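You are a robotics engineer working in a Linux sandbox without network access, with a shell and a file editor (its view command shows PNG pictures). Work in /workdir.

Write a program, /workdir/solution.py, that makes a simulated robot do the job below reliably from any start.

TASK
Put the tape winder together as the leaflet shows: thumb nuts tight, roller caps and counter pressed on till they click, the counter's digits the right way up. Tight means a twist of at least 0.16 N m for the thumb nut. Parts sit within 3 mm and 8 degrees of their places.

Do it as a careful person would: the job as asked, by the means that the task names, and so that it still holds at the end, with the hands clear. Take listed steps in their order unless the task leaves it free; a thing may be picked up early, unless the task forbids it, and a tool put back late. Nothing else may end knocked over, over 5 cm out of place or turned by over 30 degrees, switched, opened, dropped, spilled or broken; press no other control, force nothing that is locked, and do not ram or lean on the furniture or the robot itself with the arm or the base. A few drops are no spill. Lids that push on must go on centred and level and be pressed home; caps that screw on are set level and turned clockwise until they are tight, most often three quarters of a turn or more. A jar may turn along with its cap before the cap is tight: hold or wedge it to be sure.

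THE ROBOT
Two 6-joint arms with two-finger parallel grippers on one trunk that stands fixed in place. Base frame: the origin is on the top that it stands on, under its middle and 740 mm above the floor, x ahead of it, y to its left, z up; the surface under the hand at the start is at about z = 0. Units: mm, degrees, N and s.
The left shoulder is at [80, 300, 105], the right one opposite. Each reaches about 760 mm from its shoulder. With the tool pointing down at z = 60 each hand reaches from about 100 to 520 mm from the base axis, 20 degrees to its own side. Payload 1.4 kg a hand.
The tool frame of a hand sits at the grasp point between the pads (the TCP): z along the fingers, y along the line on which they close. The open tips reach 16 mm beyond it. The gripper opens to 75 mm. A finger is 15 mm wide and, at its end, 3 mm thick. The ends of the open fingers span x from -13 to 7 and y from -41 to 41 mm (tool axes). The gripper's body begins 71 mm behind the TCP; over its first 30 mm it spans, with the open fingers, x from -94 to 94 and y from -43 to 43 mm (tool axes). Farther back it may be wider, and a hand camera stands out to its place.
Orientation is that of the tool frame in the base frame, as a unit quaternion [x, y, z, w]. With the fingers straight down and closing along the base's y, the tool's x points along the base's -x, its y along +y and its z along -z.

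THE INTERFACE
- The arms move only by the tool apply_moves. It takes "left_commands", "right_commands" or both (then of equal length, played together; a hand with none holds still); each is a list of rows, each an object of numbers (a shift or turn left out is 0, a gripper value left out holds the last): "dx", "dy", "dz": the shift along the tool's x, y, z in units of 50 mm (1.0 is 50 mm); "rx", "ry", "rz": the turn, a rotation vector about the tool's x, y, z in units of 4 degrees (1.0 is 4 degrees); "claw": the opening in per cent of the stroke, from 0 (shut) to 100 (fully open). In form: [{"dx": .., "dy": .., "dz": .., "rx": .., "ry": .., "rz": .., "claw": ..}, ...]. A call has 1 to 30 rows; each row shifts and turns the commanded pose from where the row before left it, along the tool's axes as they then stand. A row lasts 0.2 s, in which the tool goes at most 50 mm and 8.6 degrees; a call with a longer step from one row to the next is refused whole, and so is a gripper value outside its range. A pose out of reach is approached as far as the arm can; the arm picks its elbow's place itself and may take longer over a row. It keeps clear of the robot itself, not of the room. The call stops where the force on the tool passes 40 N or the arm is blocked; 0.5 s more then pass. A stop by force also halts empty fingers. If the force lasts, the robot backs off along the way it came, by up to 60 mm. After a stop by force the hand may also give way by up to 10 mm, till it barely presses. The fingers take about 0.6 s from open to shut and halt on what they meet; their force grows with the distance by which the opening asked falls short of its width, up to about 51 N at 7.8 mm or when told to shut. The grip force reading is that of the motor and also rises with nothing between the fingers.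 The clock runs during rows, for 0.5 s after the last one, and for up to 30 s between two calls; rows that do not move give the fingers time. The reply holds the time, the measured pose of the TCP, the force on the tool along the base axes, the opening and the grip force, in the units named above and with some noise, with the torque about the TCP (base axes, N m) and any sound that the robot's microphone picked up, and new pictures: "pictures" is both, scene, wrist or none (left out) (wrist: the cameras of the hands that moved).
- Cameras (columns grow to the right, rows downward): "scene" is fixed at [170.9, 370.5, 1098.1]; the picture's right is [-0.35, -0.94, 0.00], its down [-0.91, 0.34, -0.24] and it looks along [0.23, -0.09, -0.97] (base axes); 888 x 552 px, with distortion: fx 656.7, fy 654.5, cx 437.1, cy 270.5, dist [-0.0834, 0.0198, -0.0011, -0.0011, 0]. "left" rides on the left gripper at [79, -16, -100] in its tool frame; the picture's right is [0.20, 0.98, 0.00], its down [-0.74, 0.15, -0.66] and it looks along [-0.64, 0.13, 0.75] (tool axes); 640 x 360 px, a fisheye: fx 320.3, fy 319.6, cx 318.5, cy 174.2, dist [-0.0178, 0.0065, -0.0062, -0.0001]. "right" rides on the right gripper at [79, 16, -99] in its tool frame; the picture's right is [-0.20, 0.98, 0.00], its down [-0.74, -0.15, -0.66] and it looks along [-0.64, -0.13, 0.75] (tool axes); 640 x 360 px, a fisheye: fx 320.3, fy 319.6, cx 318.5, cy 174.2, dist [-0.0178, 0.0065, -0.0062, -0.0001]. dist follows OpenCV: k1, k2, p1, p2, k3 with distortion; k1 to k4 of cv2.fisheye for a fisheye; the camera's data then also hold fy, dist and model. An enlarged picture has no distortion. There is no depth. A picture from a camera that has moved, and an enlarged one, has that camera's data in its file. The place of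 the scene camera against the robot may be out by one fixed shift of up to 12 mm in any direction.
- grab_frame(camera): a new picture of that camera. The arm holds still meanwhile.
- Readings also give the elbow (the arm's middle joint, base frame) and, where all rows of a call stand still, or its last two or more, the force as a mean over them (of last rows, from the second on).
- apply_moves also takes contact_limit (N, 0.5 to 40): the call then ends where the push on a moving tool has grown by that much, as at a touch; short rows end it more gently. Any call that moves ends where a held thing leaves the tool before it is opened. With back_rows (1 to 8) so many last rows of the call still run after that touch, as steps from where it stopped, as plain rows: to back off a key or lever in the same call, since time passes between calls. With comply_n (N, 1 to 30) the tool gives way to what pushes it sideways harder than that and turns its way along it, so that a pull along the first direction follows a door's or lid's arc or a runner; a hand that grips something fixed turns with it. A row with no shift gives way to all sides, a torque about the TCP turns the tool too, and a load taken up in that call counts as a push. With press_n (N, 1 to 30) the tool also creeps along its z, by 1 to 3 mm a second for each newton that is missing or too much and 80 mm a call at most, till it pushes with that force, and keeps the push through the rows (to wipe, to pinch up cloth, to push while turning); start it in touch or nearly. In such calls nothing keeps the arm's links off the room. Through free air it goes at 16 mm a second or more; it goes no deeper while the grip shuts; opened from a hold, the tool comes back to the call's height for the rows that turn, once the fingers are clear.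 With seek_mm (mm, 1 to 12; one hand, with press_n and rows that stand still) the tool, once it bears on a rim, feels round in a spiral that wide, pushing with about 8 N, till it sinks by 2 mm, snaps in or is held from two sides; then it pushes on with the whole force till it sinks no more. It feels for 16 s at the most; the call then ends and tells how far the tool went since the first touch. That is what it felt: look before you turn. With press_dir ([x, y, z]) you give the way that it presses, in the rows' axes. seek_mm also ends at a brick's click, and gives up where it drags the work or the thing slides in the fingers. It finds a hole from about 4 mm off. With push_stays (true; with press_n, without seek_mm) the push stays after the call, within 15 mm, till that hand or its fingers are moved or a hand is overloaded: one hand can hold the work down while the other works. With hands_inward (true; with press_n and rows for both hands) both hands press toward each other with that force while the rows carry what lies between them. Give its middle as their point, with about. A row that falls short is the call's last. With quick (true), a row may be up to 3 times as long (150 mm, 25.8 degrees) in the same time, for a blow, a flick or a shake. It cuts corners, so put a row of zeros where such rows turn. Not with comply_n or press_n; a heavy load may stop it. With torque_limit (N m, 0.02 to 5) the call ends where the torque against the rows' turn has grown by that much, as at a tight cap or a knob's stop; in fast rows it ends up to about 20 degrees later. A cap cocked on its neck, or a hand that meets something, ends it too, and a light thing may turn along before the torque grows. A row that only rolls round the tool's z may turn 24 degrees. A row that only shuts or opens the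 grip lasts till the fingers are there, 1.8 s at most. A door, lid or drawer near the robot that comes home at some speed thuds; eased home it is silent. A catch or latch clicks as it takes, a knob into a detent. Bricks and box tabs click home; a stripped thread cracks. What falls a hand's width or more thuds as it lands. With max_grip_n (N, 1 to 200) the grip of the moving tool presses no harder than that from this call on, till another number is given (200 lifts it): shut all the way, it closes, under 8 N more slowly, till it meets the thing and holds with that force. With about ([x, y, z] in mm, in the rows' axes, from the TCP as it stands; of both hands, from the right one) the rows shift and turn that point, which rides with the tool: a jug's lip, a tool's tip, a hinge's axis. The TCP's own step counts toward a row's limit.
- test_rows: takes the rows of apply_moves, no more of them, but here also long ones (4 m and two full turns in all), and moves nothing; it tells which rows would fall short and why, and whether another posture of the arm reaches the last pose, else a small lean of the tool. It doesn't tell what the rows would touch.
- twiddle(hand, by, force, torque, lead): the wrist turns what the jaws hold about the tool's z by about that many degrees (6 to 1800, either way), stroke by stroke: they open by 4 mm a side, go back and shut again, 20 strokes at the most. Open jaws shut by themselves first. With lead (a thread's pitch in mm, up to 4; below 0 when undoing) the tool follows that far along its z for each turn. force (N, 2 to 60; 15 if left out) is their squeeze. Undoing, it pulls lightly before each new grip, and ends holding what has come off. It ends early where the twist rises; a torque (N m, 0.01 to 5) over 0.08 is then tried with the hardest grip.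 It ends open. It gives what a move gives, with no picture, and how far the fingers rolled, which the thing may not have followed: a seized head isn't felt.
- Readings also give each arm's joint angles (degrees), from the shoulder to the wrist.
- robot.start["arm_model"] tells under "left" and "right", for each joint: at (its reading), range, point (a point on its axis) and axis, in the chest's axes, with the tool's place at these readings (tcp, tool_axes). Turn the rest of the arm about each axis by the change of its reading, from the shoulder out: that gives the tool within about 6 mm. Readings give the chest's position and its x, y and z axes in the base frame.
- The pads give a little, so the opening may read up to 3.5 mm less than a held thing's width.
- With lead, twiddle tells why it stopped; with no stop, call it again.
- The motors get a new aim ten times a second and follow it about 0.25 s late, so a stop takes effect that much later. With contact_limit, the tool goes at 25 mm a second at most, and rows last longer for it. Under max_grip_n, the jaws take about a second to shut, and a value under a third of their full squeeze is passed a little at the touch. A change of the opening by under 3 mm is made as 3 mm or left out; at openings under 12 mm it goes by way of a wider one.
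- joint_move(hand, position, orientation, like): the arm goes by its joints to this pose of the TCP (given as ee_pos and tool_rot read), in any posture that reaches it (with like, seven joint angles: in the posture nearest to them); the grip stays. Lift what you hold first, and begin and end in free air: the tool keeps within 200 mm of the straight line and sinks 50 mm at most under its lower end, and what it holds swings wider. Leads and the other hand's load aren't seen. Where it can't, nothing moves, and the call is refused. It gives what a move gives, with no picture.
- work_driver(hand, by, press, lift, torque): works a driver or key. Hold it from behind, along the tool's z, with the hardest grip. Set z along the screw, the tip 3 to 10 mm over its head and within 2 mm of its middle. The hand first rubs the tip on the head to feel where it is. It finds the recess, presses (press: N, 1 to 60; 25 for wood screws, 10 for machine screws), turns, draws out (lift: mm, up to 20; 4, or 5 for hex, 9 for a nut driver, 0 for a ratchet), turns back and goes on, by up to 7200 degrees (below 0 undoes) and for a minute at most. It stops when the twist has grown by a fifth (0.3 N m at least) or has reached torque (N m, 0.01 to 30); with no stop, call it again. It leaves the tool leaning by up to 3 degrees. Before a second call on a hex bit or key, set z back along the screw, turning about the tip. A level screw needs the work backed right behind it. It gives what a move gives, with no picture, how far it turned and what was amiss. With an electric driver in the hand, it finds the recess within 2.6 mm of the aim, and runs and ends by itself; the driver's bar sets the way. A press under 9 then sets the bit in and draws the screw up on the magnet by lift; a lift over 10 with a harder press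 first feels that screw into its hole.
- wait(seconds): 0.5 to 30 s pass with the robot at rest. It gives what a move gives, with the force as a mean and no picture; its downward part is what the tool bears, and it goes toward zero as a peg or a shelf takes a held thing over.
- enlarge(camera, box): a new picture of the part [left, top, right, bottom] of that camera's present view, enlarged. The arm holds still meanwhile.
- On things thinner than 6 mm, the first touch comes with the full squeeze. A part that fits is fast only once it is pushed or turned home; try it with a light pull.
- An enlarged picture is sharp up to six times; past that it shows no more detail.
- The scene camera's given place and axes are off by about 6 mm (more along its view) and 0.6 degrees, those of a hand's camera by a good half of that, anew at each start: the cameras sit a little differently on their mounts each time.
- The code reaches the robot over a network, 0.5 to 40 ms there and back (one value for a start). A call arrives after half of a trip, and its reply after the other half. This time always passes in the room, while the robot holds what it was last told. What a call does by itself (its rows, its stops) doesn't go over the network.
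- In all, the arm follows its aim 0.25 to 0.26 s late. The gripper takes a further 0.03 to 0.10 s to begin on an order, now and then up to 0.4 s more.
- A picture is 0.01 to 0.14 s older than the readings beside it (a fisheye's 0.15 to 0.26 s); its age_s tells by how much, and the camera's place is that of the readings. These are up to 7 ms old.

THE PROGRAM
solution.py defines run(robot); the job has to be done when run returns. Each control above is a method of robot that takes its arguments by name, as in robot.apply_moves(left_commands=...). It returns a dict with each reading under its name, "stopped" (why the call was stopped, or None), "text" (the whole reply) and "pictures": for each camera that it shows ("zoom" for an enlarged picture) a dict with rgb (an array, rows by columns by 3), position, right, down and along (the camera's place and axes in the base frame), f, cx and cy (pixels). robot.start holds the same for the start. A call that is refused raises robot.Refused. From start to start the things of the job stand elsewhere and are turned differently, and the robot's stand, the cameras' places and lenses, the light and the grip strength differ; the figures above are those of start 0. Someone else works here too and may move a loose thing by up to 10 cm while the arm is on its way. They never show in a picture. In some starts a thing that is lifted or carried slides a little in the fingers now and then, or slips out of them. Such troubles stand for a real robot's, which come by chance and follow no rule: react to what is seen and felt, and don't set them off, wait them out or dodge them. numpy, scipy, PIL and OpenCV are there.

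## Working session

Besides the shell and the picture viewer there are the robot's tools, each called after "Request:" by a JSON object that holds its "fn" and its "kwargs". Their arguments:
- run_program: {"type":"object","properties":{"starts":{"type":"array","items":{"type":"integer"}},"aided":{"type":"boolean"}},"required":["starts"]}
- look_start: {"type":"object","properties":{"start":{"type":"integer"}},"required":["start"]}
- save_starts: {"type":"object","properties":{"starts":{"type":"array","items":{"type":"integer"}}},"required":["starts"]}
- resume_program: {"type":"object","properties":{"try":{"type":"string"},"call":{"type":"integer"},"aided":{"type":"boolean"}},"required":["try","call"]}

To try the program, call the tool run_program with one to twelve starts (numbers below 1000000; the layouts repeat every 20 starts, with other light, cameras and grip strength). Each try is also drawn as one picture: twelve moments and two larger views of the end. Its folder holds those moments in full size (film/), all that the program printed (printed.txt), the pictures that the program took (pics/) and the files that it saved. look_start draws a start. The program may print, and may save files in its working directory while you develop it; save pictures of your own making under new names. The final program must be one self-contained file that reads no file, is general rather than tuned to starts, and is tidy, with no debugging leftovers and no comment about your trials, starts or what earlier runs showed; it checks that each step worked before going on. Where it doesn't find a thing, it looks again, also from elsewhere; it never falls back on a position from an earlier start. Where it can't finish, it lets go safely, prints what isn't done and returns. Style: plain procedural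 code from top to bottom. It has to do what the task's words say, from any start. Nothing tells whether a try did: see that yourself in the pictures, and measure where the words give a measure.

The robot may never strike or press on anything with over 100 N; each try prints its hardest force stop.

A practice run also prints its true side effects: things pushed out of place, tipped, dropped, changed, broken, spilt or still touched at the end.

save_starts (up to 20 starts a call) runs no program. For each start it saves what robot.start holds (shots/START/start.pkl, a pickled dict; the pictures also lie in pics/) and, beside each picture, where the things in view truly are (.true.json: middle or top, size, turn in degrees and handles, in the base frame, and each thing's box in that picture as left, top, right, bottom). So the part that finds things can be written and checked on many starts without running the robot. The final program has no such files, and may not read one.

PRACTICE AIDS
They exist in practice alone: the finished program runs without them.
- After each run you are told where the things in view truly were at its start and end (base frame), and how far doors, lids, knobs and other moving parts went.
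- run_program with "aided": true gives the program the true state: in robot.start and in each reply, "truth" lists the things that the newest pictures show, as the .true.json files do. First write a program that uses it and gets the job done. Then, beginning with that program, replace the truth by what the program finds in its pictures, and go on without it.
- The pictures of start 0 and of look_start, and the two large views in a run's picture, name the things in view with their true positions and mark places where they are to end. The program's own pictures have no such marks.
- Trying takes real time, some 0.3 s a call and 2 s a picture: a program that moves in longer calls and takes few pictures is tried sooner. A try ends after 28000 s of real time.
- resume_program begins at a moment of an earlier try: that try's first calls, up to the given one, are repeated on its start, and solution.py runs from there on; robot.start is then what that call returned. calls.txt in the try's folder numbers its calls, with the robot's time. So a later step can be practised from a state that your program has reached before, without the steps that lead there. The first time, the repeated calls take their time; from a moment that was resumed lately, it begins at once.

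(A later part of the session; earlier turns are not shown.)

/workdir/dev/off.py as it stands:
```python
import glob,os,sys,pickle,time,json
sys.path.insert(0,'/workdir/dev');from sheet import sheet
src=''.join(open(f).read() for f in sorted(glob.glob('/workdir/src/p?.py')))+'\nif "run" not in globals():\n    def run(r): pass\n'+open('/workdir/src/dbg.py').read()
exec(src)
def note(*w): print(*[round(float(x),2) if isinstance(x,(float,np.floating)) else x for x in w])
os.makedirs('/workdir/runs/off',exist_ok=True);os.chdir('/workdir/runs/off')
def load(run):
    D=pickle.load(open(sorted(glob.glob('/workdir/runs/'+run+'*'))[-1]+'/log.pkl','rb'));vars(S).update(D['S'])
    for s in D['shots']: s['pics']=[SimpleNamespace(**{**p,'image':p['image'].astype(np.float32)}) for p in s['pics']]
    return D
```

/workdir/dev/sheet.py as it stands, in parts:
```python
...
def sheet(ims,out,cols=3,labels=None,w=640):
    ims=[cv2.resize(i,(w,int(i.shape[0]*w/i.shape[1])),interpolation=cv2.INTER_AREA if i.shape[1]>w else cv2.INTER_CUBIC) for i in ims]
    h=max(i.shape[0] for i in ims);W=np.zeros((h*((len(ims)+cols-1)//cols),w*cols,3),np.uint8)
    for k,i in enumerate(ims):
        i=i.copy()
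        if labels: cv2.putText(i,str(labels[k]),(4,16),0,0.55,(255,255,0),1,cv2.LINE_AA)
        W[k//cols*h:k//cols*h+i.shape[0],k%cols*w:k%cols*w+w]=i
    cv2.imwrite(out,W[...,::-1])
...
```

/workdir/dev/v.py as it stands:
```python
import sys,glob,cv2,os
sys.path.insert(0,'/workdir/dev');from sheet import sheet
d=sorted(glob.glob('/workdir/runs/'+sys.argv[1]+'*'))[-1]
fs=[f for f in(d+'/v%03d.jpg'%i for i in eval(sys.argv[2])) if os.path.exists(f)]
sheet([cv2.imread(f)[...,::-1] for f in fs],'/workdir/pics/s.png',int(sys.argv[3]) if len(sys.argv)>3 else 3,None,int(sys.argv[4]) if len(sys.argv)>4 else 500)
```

```bash
cd /workdir; cut -c1-260 runs/016_start1/log.txt
```

```text
[9] fingers [ 1.98  1.08 -1.68 -0.16 -0.34 -0.31] 0.97
[11] base guesses [np.float64(0.14984709480122324), np.float64(0.8706240487062404)]
[31] 11 arm [ 0.   -0.74 -0.23 -0.44  1.64  2.71  0.   -0.02 -0.04 -0.11 -0.55  0.   -1.7  -0.01 -0.2  -0.01  0.    0.1  -0.15  0.02  0.05 -0.16 -0.14 -0.08] rms [0.95 1.02 0.67 1.09 1.01 0.34] base [ 374.38  293.07   -0.2     0.      0.01 -130.72]
[33] found full roll [631.31 544.72   1.49] -1.18 0.97
[33] found lower flange [706.93 451.2    2.6 ] -0.63 0.86
[33] found empty core [575.92 488.53   2.97] 0.01 0.98
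[33] found lower flange [623.6  365.44   2.16] 1.41 0.77
[33] found counter [524.72 436.33   3.18] -134.38 0.84
[35] found crank flange [223.39 -41.15   5.25] -0.05 0.98
[35] found upper flange [307.32  44.82   4.21] -0.0 0.97
[35] found guide roller [187.11  44.96   4.8 ] 0.0 0.99
[35] found guide roller [262.94 122.28   3.52] 0.0 0.96
[35] found guide roller [224.93  83.58   4.23] -0.0 0.95
[35] found thumb nut [146.43   3.38   5.34] 0.0 0.86
[35] found thumb nut [101.99  46.7    5.03] -0.01 0.84
[35] found roller cap [180.71 126.9    3.64] -0.0 0.87
[35] found roller cap [142.89  87.91   3.49] -0.01 0.86
[35] found roller cap [218.57 165.64   3.11] -0.08 0.8
[39] found counter [ 488.41 -103.09    3.24] 145.89 0.6
[39] ===== counter (np.float64(45.61523381552914), 16, 0) 12.52
[42] loose counter [523.53 437.26   4.69] moved [-1.19  0.94  1.52] 0.78 0.35
[44] loose counter [524.26 434.89   3.5 ] moved [ 0.73 -2.37 -1.19] 0.88 1.13
[44] grasp miss [-3.03 -0.14 -2.73  0.14 -0.63 -0.58]
[46] loose counter [524.76 432.87   4.  ] moved [ 0.5  -2.02  0.5 ] 0.89 1.09
[46] grasp miss [-2.52  0.34 -0.69 -0.07 -0.35 -0.78]
[48] loose counter [524.37 433.8    3.73] moved [-0.39  0.93 -0.27] 0.85 1.19
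[48] grasp miss [-1.29  4.1   3.57 -0.58  0.43 -0.93]
[50] loose counter [524.42 433.93   3.73] moved [0.05 0.13 0.  ] 0.85 1.07
[50] grasp miss [-2.78  2.43  1.37 -0.35  0.07 -0.88]
[52] gap 31.5 32 34.0
[54] held counter [-0.04  0.39 -0.47 -0.02 -0.29  0.34] 0.76
[56] base [-0.31 -0.17 -0.06 -0.22  0.01  0.25] 0.87
[57] held counter [ 0.02 -0.01  0.02 -0.    0.01 -0.01] 0.79
[59] base [ 0.77  0.71 -0.16 -0.16  0.09 -0.11] 0.86
[60] held counter [-0.07 -0.    0.    0.    0.06  0.01] 0.79
[60] line up [ 1.83  5.01 -2.32] lean 0.19
[62] base [ 0.38 -0.41  0.19 -0.27  0.1  -0.1 ] 0.82
[63] held counter [ 0.07 -0.01  0.07 -0.   -0.01  0.01] 0.79
[63] line up [0.68 5.11 0.16] lean 0.35
[64] by readings [ 0.84 -0.19  2.81 -1.08 -1.15  0.59] [-1.9, 0.6, 1.5]
[65] base [-0.65  0.47  0.36 -0.13  0.25  0.1 ] 0.87
[66] held counter [ 0.13  0.03 -0.04  0.09 -0.19  0.02] 0.82
[66] lowered [ 1.63 -0.6   2.34 -1.12 -1.5   0.5 ] mouth 7.75
[67] press 5 [-0.6, -0.3, 6.4] [ 1.96 -0.48  2.08 -1.02 -1.52  0.69] [-0.01  1.78  1.23  0.34 -0.06 -0.17]
[68] base [ 0.37  0.01 -0.23 -0.09  0.21 -0.01] 0.88
[69] held counter [-0.04  0.01 -0.06  0.01 -0.02 -0.  ] 0.82
[69]    seen [ 1.56 -0.47  2.23 -1.05 -1.49  0.7 ]
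[70] press 10 [-0.7, -1.1, 11.7] [ 0.95 -1.14  1.51 -1.17 -1.53  0.71] [ 0.13  2.73  2.3   0.53 -0.2   0.19]
[71] base [-0.56 -0.75 -0.45 -0.22  0.16  0.02] 0.86
[72] held counter [ 0.04 -0.01  0.05 -0.    0.02  0.  ] 0.85
[72]    seen [ 1.57 -0.44  2.09 -1.05 -1.46  0.7 ]
[73] press 20 [-1.2, -0.3, 19.7] [ 2.18 -0.87  0.65 -1.28 -1.61  0.75] [-0.05  4.86  4.02  0.87 -0.41  0.07]
[74] base [ 0.61 -0.47 -0.83 -0.43  0.05 -0.  ] 0.88
[75] held counter [-0.04  0.02 -0.06  0.01 -0.02 -0.  ] 0.82
[75]    seen [ 1.55 -0.45  1.53 -1.06 -1.52  0.75]
[76] press 30 [-2.1, 0.0, 28.5] [ 4.32 -3.84 -4.58 -1.93 -2.41  1.07] [ 0.09  6.6   5.29  0.91 -0.38  0.03]
[77] base [ 0.36 -0.03 -0.68  0.05 -0.08  0.23] 0.14
[78] held counter [-0.55  0.26  0.52  0.6   1.49  0.09] 0.82
[78]    seen [ 3.74 -3.57 -4.09 -1.35 -0.9   1.14]
[82] base [-1.03  0.54  0.99 -0.08  0.09  0.  ] 0.9
[82] ===== lower flange (np.float64(6.623113005948684), 28, 0) 6.22
[85] loose lower flange [622.5  366.09   1.6 ] moved [-1.1   0.65 -0.56] 0.74 0.32
[87] loose lower flange [622.78 364.64   0.76] moved [ 0.29 -1.45 -0.84] 0.91 0.32
[87] grasp miss [-1.39 -0.8  -1.41 -0.15 -0.16 -0.27]
[88] gap 23.0 24 20.8
[90] held lower flange [-0.2   0.11 -0.16  0.1  -0.01  0.  ] 0.89
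[92] base [ 1.02  0.28 -0.4  -0.12  0.04 -0.17] 0.92
[93] held lower flange [ 0.01 -0.01 -0.   -0.    0.01  0.  ] 0.91
[95] base [-0.09  0.21 -0.02 -0.07 -0.02  0.08] 0.93
[96] held lower flange [ 0.01  0.   -0.   -0.   -0.   -0.  ] 0.9
[96] line up [ 0.24  5.79 -0.61] lean 0.3
[97] by readings [  1.11  -1.24  42.02  -2.82   1.03 140.38] [-1.5, -0.3, 1.5]
[98] base [-0.07 -0.16  0.72 -0.08  0.03  0.04] 0.89
[99] held lower flange [-0.01 -0.    0.01 -0.   -0.01 -0.  ] 0.9
[99] lowered [  1.16  -1.04  41.23  -2.87   0.99 140.34] mouth 50
[100] down [  0.23   0.39  25.18  -0.04  -0.05 140.04] [2.3, 1.0, -0.1]
[101] down [  0.32   0.27  11.97   0.29  -0.18 140.06] [0.7, -0.2, 1.0]
[102] down [ -0.82   0.48   0.33   0.3   -0.17 140.09] [0.6, -0.8, 4.0]
[103] press 5 [0.7, 0.3, 7.7] [ -0.14  -0.16  -0.34   0.08  -0.14 140.19] [ 0.01  1.92  1.56  2.77  0.03 -0.1 ]
[104] base [ 0.3  -0.64 -0.92 -0.13  0.09 -0.11] 0.76
[105] held lower flange [-0.01  0.03  0.28  0.07 -0.04 -0.  ] 0.9
[105]    seen [ -0.5    0.27   0.79   0.11  -0.16 140.3 ]
[109] base [-0.34  0.31 -0.04 -0.2   0.08  0.07] 0.9
[109] ===== guide roller (np.float64(-41.20827050969639), 16, 0) 0.43
[112] loose guide roller [262.88 122.5    4.94] moved [-0.06  0.22  1.42] 0.97 0.3
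[114] loose guide roller [263.03 122.81   4.87] moved [ 0.15  0.31 -0.07] 0.88 0.41
[114] grasp miss [-0.59 -1.05 -0.85  0.43  0.11  0.37]
[115] gap 19.3 20 16.7
[117] held guide roller [ 0.02  0.14 -0.05  0.34 -0.46 -0.  ] 0.92
[119] base [ 0.24  0.22  0.85 -0.19  0.18 -0.1 ] 0.87
[120] held guide roller [-0.03 -0.01  0.03 -0.03 -0.02 -0.  ] 0.87
[122] base [-0.33  0.1   0.22 -0.12  0.15 -0.03] 0.88
[123] held guide roller [-0.    0.01  0.    0.    0.    0.  ] 0.88
[123] line up [-0.57  6.92 -2.14] lean 0.13
[125] base [-0.12 -0.29 -0.45 -0.17  0.17  0.06] 0.84
[126] held guide roller [ 0.01 -0.02 -0.01 -0.03  0.01 -0.  ] 0.92
[126] line up [-0.66  6.38  0.65] lean 0.61
[128] base [-0.37  0.06  0.34 -0.2   0.19  0.03] 0.88
[129] held guide roller [-0.01  0.02  0.    0.03 -0.01  0.  ] 0.92
[129] line up [ 0.33  6.45 -0.31] lean 0.48
[130] by readings [  0.37  -0.94  28.49  -2.35   0.71 140.39] [-2.3, -1.1, 0.2]
[131] base [-0.13 -0.28  0.28 -0.12  0.16  0.04] 0.84
[132] held guide roller [-0.   -0.01 -0.   -0.01  0.01  0.  ] 0.84
[132] lowered [  0.48  -0.55  28.31  -2.37   0.8  140.35] mouth 34.8
[133] down [ -0.06   0.48  17.92   0.31  -0.05 139.96] [3.9, 0.9, 1.0]
[134] down [ -0.15   0.26   9.31   0.59  -0.23 140.01] [0.3, -0.2, 1.4]
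[135] down [ -0.01  -0.6    0.67   0.2   -0.16 140.1 ] [-0.6, 0.4, 4.5]
[136] press 5 [1.1, -1.1, 5.7] [  0.36  -0.59   0.59   0.26  -0.17 140.15] [-0.04  1.76  1.32  1.21  0.15 -0.12]
[137] base [ 0.19 -0.45 -0.23 -0.1   0.13  0.12] 0.74
[138] held guide roller [-0.05  0.02  0.1   0.05  0.24  0.  ] 0.91
[138]    seen [  0.09  -0.05   0.98   0.01   0.04 140.03]
[142] base [-0.57 -0.02 -0.29 -0.2   0.12  0.02] 0.77
[142] ===== roller cap (np.float64(-40.27565723536468), 16, 0) 0.53
[145] loose roller cap [219.16 165.98   4.43] moved [0.6  0.34 1.32] 0.85 0.44
[147] loose roller cap [219.1  165.58   4.4 ] moved [-0.06 -0.4  -0.03] 0.86 0.73
[147] grasp miss [-1.71 -1.61 -1.39  0.29 -0.28  0.23]
[148] gap 15.2 16 35.6
[150] held roller cap [-0.02  0.05  0.21 -0.17 -0.53  0.  ] 0.73
[152] base [ 0.06  0.26  0.59 -0.19  0.18 -0.08] 0.81
[153] held roller cap [ 0.41 -0.06 -0.2  -0.35 -0.5  -0.  ] 0.75
[155] base [ 0.41  0.2  -0.16 -0.21  0.17 -0.02] 0.83
[156] held roller cap [ 1.15  0.15 -0.68 -0.03 -0.89 -0.  ] 0.93
[156] line up [ 1.72  6.26 -0.54] lean 1.01
[158] base [ 0.14 -0.   -0.27 -0.19  0.09 -0.11] 0.81
[159] held roller cap [ 1.37  0.39 -0.93  0.65 -0.77  0.  ] 0.98
[159] line up [0.71 5.2  0.9 ] lean 1.97
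[161] base [-0.02  0.07 -0.06 -0.2   0.09  0.03] 0.83
[162] held roller cap [ 0.27  0.09 -0.21  0.25 -0.16  0.  ] 0.98
[162] line up [0.13 4.98 0.93] lean 2.17
[164] base [ 0.24  0.41 -0.2  -0.23  0.14 -0.04] 0.81
[165] held roller cap [-0.03  0.02  0.05  0.    0.02 -0.  ] 0.98
[165] line up [0.17 5.08 0.75] lean 2.15
[167] base [ 0.02 -0.34  0.11 -0.22  0.13 -0.04] 0.8
[168] held roller cap [ 0.04 -0.   -0.06  0.12  0.01  0.  ] 0.93
[168] line up [ 0.16  5.01 -0.87] lean 1.87
[170] base [-0.42 -0.15  0.02 -0.2   0.15  0.08] 0.81
[171] held roller cap [-0.08 -0.    0.1  -0.09  0.02 -0.  ] 0.98
[171] line up [ 0.16  5.13 -0.85] lean 1.87
[173] base [-0.68 -0.59 -0.15 -0.19  0.11  0.26] 0.85
[174] held roller cap [ 0.08 -0.02 -0.09  0.02 -0.01  0.  ] 0.96
[174] line up [ 0.4   5.09 -1.  ] lean 1.85
[176] base [ 0.32  0.23  0.69 -0.16  0.11 -0.1 ] 0.81
[177] held roller cap [-0.09  0.02  0.1  -0.    0.01 -0.  ] 0.96
[177] line up [ 1.17  5.21 -0.78] lean 1.93
[179] by readings [ -1.23   0.1    7.47   0.67   1.56 140.32] [-2.5, 0.0, 3.2]
[180] base [ 0.32  0.31 -0.24 -0.22  0.11 -0.02] 0.78
[181] held roller cap [ 0.13 -0.02  0.08  0.03 -0.92  0.  ] 0.93
[181] lowered [ -1.62  -0.18   7.72   1.82   1.11 140.32] mouth 9.8
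[182] press 5 [-0.4, -0.4, 5.6] [ -1.22   0.04   7.64   1.76   1.13 140.18] [-0.08  1.66  1.46  0.75 -0.01  0.07]
[183] base [ 0.59  0.08 -0.14 -0.25  0.1  -0.13] 0.82
[184] held roller cap [-0.04  0.01  0.07  0.04 -0.21  0.  ] 0.9
[184]    seen [ -1.63  -0.24   7.84   2.05   1.06 140.3 ]
[185] press 10 [0.4, -0.8, 10.5] [ -1.95  -1.43   7.31   1.88   0.97 140.51] [0.27 2.71 2.36 1.56 0.08 0.05]
[186] base [-0.45 -0.93 -0.51 -0.23  0.03  0.19] 0.89
[187] held roller cap [-0.11  0.01  0.14 -0.02 -0.08  0.  ] 0.93
[187]    seen [ -1.55  -0.36   8.06   2.06   0.96 140.32]
[188] press 20 [0.6, -1.2, 19.6] [ -0.89  -0.2    7.     1.69   1.08 140.19] [-0.1   4.63  4.36  2.38 -0.04  0.04]
[189] base [ 0.85  0.01 -1.36 -0.26 -0.02 -0.11] 0.87
[190] held roller cap [-0.    0.    0.01  0.03 -0.02  0.  ] 0.93
[190]    seen [ -1.59  -0.37   8.4    1.79   1.1  140.3 ]
[191] press 30 [1.7, -1.1, 24.4] [  3.73  -3.91  -1.23  -0.48   1.57 140.43] [ 0.05  6.16  4.99  3.43  0.05 -0.11]
[192] base [ 0.58 -0.33 -0.32 -0.02  0.01 -0.22] 0.14
[193] held roller cap [ 0.79 -0.13  0.65 -0.94 -0.8   0.  ] 0.63
[193]    seen [  3.2   -3.3   -0.59   0.08   0.07 140.43]
[197] base [-0.26 -0.8   2.58 -0.09 -0.   -0.25] 0.71
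[197] real s 358.91 sim t 213.2
```

```bash
cd /workdir; ls runs/016_start1 | head -20; sed -n '70,80p;186,196p' runs/016_start1/calls.txt | cut -c1-300; python3 dev/v.py 016 "list(range(6,24))" 6 320
```

```text
calls.txt
film
film.png
log.pkl
log.txt
pics
printed.txt
solution.py
v000.jpg
v001.jpg
v002.jpg
v003.jpg
v004.jpg
v005.jpg
v006.jpg
v007.jpg
v008.jpg
v009.jpg
v010.jpg
v011.jpg
70 111.1 s apply_moves
71 111.2 s enlarge
72 111.3 s enlarge
73 112.7 s apply_moves
74 112.7 s enlarge
75 112.8 s enlarge
76 114.2 s apply_moves
77 114.2 s enlarge
78 114.3 s enlarge
79 115.5 s apply_moves
80 116.6 s apply_moves
186 206.2 s enlarge
187 206.2 s enlarge
188 207.8 s apply_moves
189 207.8 s enlarge
190 207.9 s enlarge
191 209.3 s apply_moves
192 209.3 s enlarge
193 209.4 s enlarge
194 210.7 s apply_moves
195 211.8 s apply_moves
196 213.2 s apply_moves
```

View /workdir/pics/s.png

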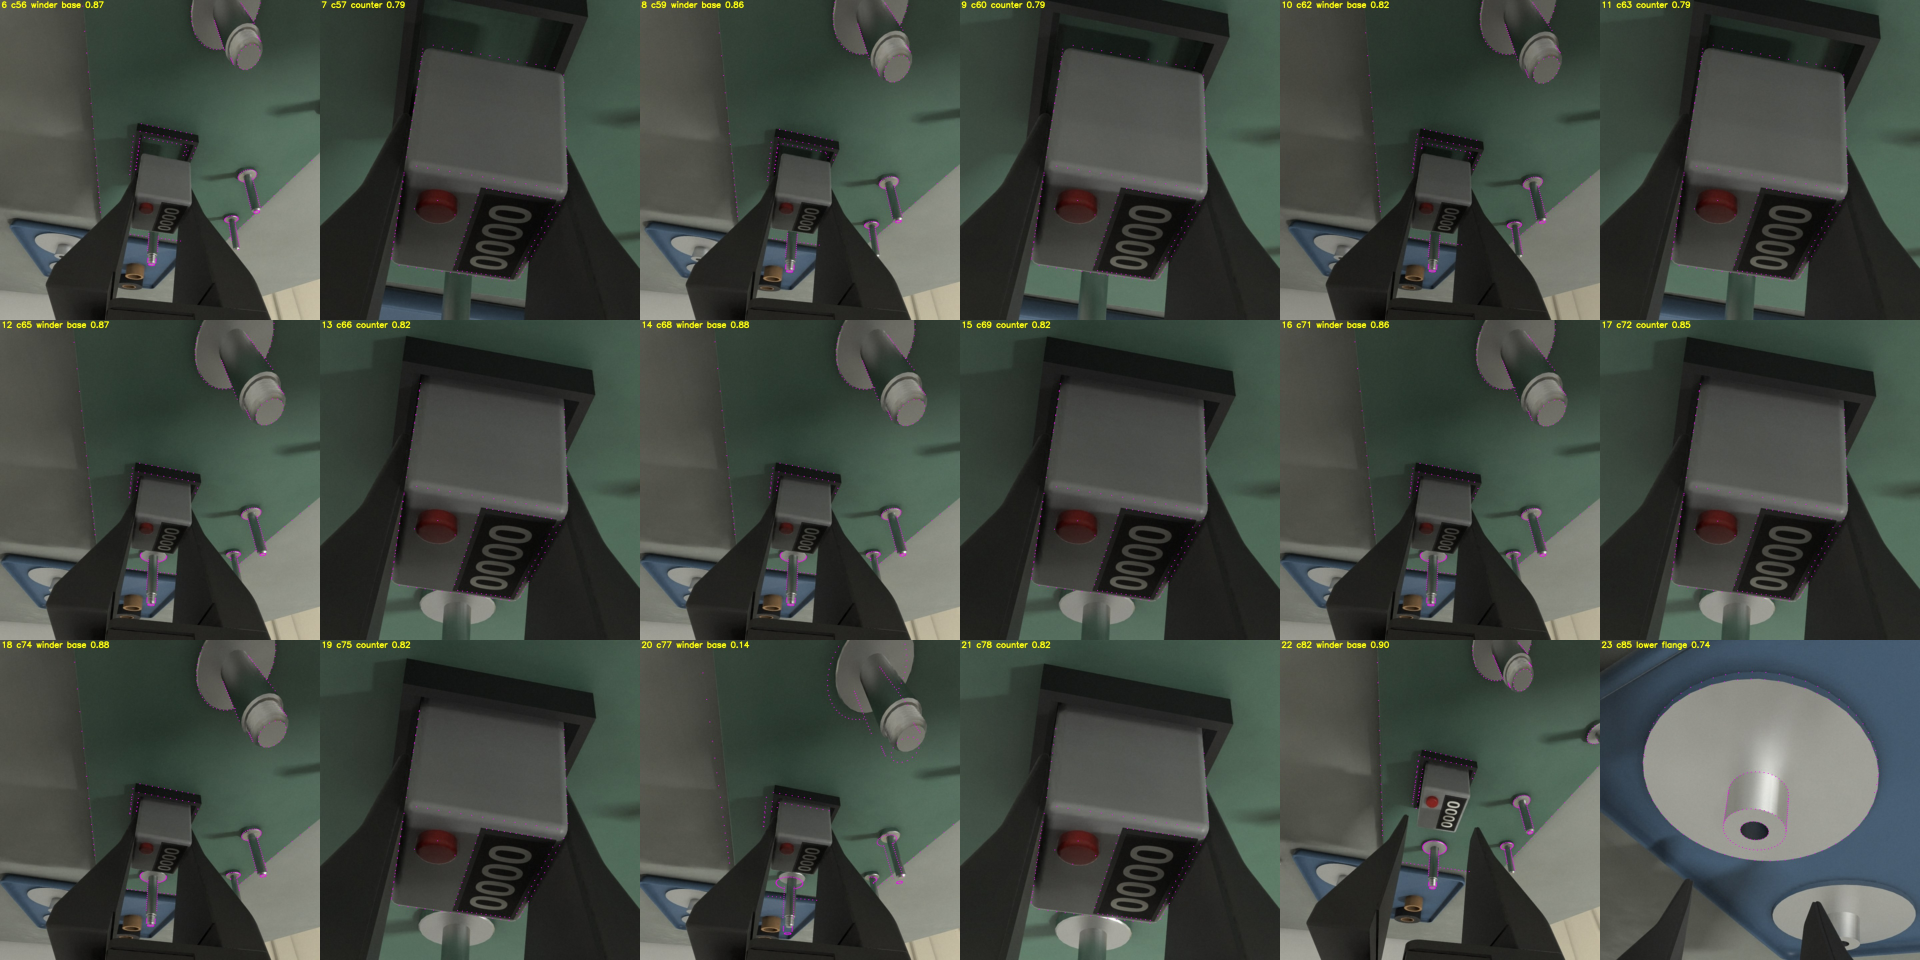

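```bash
cd /workdir; ls runs/016_start1/v*.jpg | wc -l; python3 dev/v.py 016 "[50,51,53,55,69,70,71,73,77,78,79,80]" 4 480
```

```text
83
```

View /workdir/pics/s.png

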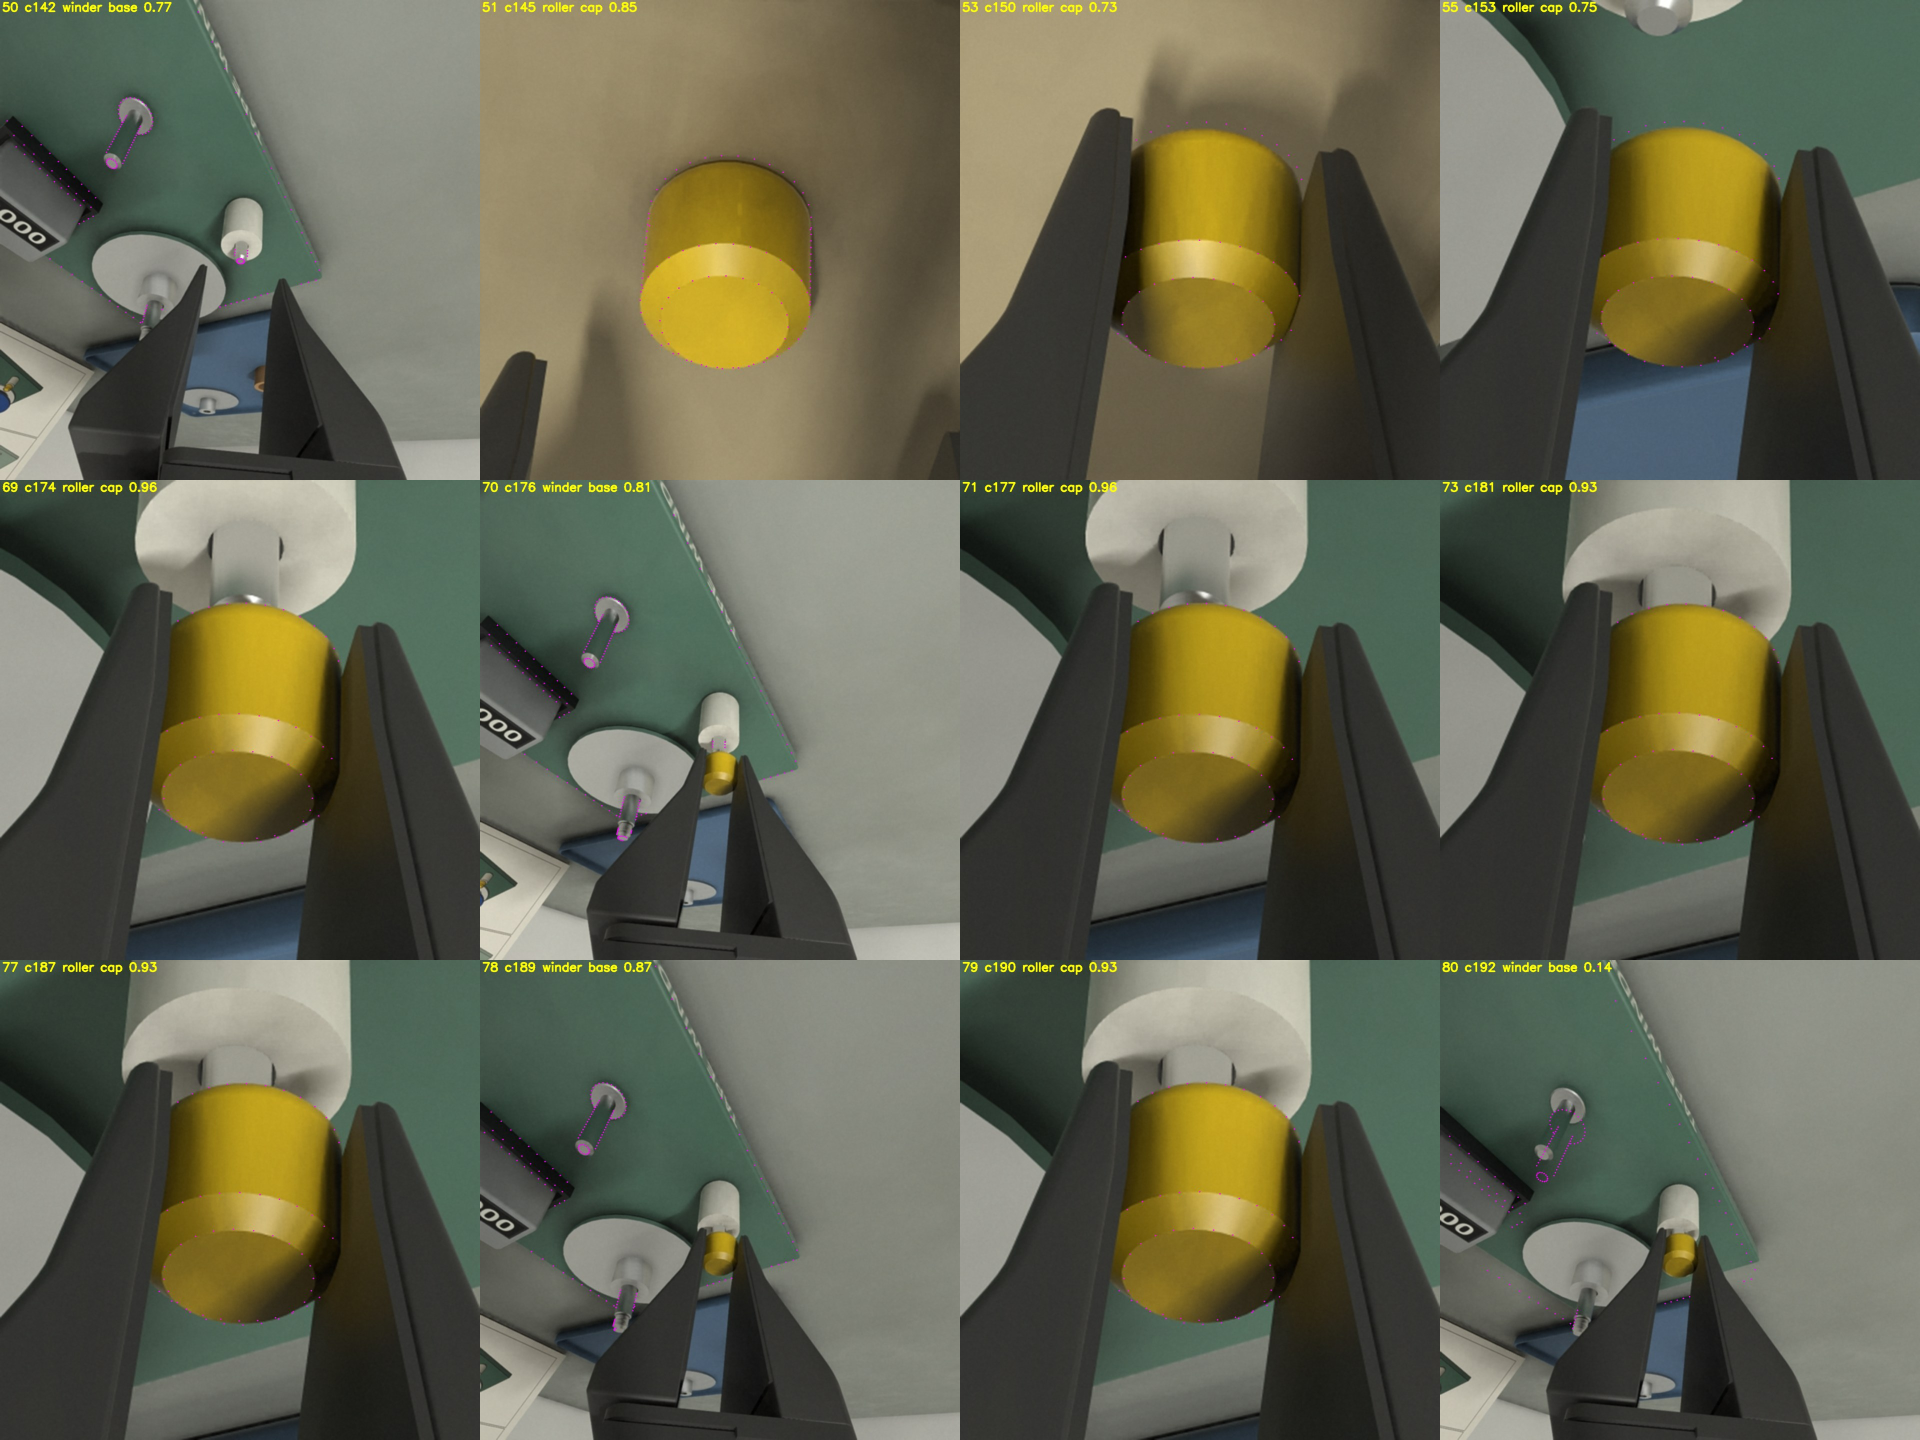

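```bash
cd /workdir; cat dev/dims.py; python3 - <<'E'
exec(open('/workdir/dev/off.py').read())
D=load('016')
ims=[]
for s in D['shots']:
    if (s['name']=='counter' and s['call'] in(42,44,54)) or (s['name']=='roller cap' and s['call'] in (147,)): ims.append(np.clip(s['pics'][0].image*1.5,0,255).astype(np.uint8))
sheet(ims,'/workdir/pics/s.png',2,None,700)
E
```

```text
exec(open('/workdir/dev/off.py').read())
def fitdims(shots,make,g,free,out=None):
    S.things=[];S.held=None
    Ts=[s['T'].copy() for s in shots];keys=list(free)
    def E_(g,p,T): return outline(make(g),apply(inv(T),p.eye))
    for mm in(2,1.5,1,.7,.5,.4,.35):
        M=[]
        for s,T in zip(shots,Ts):
            p=s['pics'][0];E=E_(g,p,T);sc=p.fx/np.linalg.norm(p.eye-T[:3,3]);U,N=edge_pixels(p,T,E)
            ok=in_frame(p,U)&~hidden(E[:,:3],apply(inv(T),p.eye),make(g).solids,-.3)&~hidden(apply(inv(p.tool)@T,E[:,:3]),apply(inv(p.tool),p.eye),p.fingers.solids,.5)
            off,st=steps_across(p,U,N,int(mm*sc*1.5)+1);w=st*np.exp(-.5*(off/mm/sc/.6)**2);j=w.argmax(1);i=np.arange(len(j))
            M.append((U+off[i,j][:,None]*N,N,np.minimum(w[i,j],1)*ok/sc/mm*3,len(E)))
        g0=dict(g);T0=list(Ts)
        def res(x):
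            g.update({k:g0[k]+v for k,v in zip(keys,x)});o=[x[:len(keys)]/1.0];f=make(g)
            for n,(s,(U,N,w,c)) in enumerate(zip(shots,M)):
                Ts[n]=T0[n]@twist(x[len(keys)+6*n:][:6]);p=s['pics'][0];E=outline(f,apply(inv(Ts[n]),p.eye))
                o+=[((project(p,apply(Ts[n],E[:c,:3]))-U)*N).sum(1)*w,untwist(inv(s['expected'])@Ts[n])/(5,5,3,.15,.15,5)]
            return np.concatenate(o)
        r=least_squares(res,np.zeros(len(keys)+6*len(shots)),loss='cauchy',max_nfev=5,diff_step=1e-3);res(r.x)
    print({k:round(float(v),2) for k,v in g.items()});print(np.array([T[:3,3] for T in Ts]))
    for s,T in zip(shots,Ts):
        p=s['pics'][0];overlay(p,T,visible_edges(p,SimpleNamespace(form=make(g)),T),s['name'])
def nut(g):
    f=turned([(g['rn'],0),(g['rn'],g['z0']),(15,g['z0']),(15,g['z1']),(g['rt'],18)]);f.posts=[];f.edges+=[]
    f.edges=[ring(0,0,0,9)*0+np.c_[ring(0,0,0,9)[:,:2]*g['rn']/9,ring(0,0,0,9)[:,2:]],ring(0,0,g['z0'],15),ring(0,0,g['z1'],15),np.c_[ring(0,0,18,13)[:,:2]*g['rt']/13,ring(0,0,18,13)[:,2:]]];f.posts=[(0,0,15,7.5,15.5)];return f
def rg(x,y,z,r,n=40):
    E=ring(0,0,z,10);E[:,:2]=E[:,:2]*r/10+(x,y);return E
def counter(g):
    i=g['i'];H=g['H']
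    f=shape([rg(g['bx'],g['by'],g['bz'],g['br']),rg(g['bx'],g['by'],H,g['br']),rectangle(0,0,i,20-i,16-i,14),rectangle(0,0,H-i,20-i,16-i,14),rectangle(g['wx'],g['wy'],H+g['wz'],g['a'],g['b'],14)],solids=[box(0,0,20-i,16-i,i,H-i)]+turned([(g['br'],H),(g['br'],g['bz'])],g['bx'],g['by']).solids)
    f.edges+=[line((a*(20-i),b*(16-i),1),(a*(20-i),b*(16-i),H-1),14) for a in(-1,1) for b in(-1,1)];return f
def rev(names):
    def mk(g):
        P=[(g.get(r,r),g.get(z,z)) for r,z in names];f=turned(P);f.edges=[rg(0,0,z,r) for r,z in P];f.posts=[(0,0,a[0],int(a[1]+.6)+1,int(a[1]+.6)+1+int(h)) for a,b,h in zip(P,P[1:],mk.h) if h];return f
    return mk
if __name__=='__main__':
    D=load('015');get=lambda n:[s for s in D['shots'] if s['name']==n and s['pics'][0].fx>420]
    fitdims(get('counter'),counter,dict(i=.5,H=34,bx=12,by=9,bz=36.7,br=4,wx=0,wy=-5.5,wz=.1,a=17.5,b=8),'i H bx by bz br wy a b'.split())
    fitdims(get('thumb nut'),nut,dict(rn=8,z0=6.5,z1=16,rt=13),'rn z0 z1 rt'.split())
    m=rev([(45,0),(45,'t'),('r','t'),('r',20),('h',20)]);m.h=[0,0,14,0];fitdims(get('lower flange'),m,dict(t=3,r=12,h=5.5),'t r h'.split())
    m=rev([(45,0),(45,'t'),('r','t'),('r',16),('h',16)]);m.h=[0,0,10,0];fitdims(get('upper flange')+get('crank flange'),m,dict(t=3,r=12,h=5.5),'t r h'.split())
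    m=rev([('R',0),('R','H'),('r','H'),('h','H')]);m.h=[17,0,0];fitdims(get('full roll'),m,dict(R=29,H=20,r=14.5,h=12.5),'H r h'.split())
    m=rev([(17,0),(17,'H'),('h','H')]);m.h=[17,0];fitdims(get('empty core'),m,dict(H=20,h=12.5),'H h'.split())
    m=rev([(10,0),(10,'H'),('h','H')]);m.h=[21,0];fitdims(get('guide roller'),m,dict(H=24,h=3.5),'H h'.split())
```

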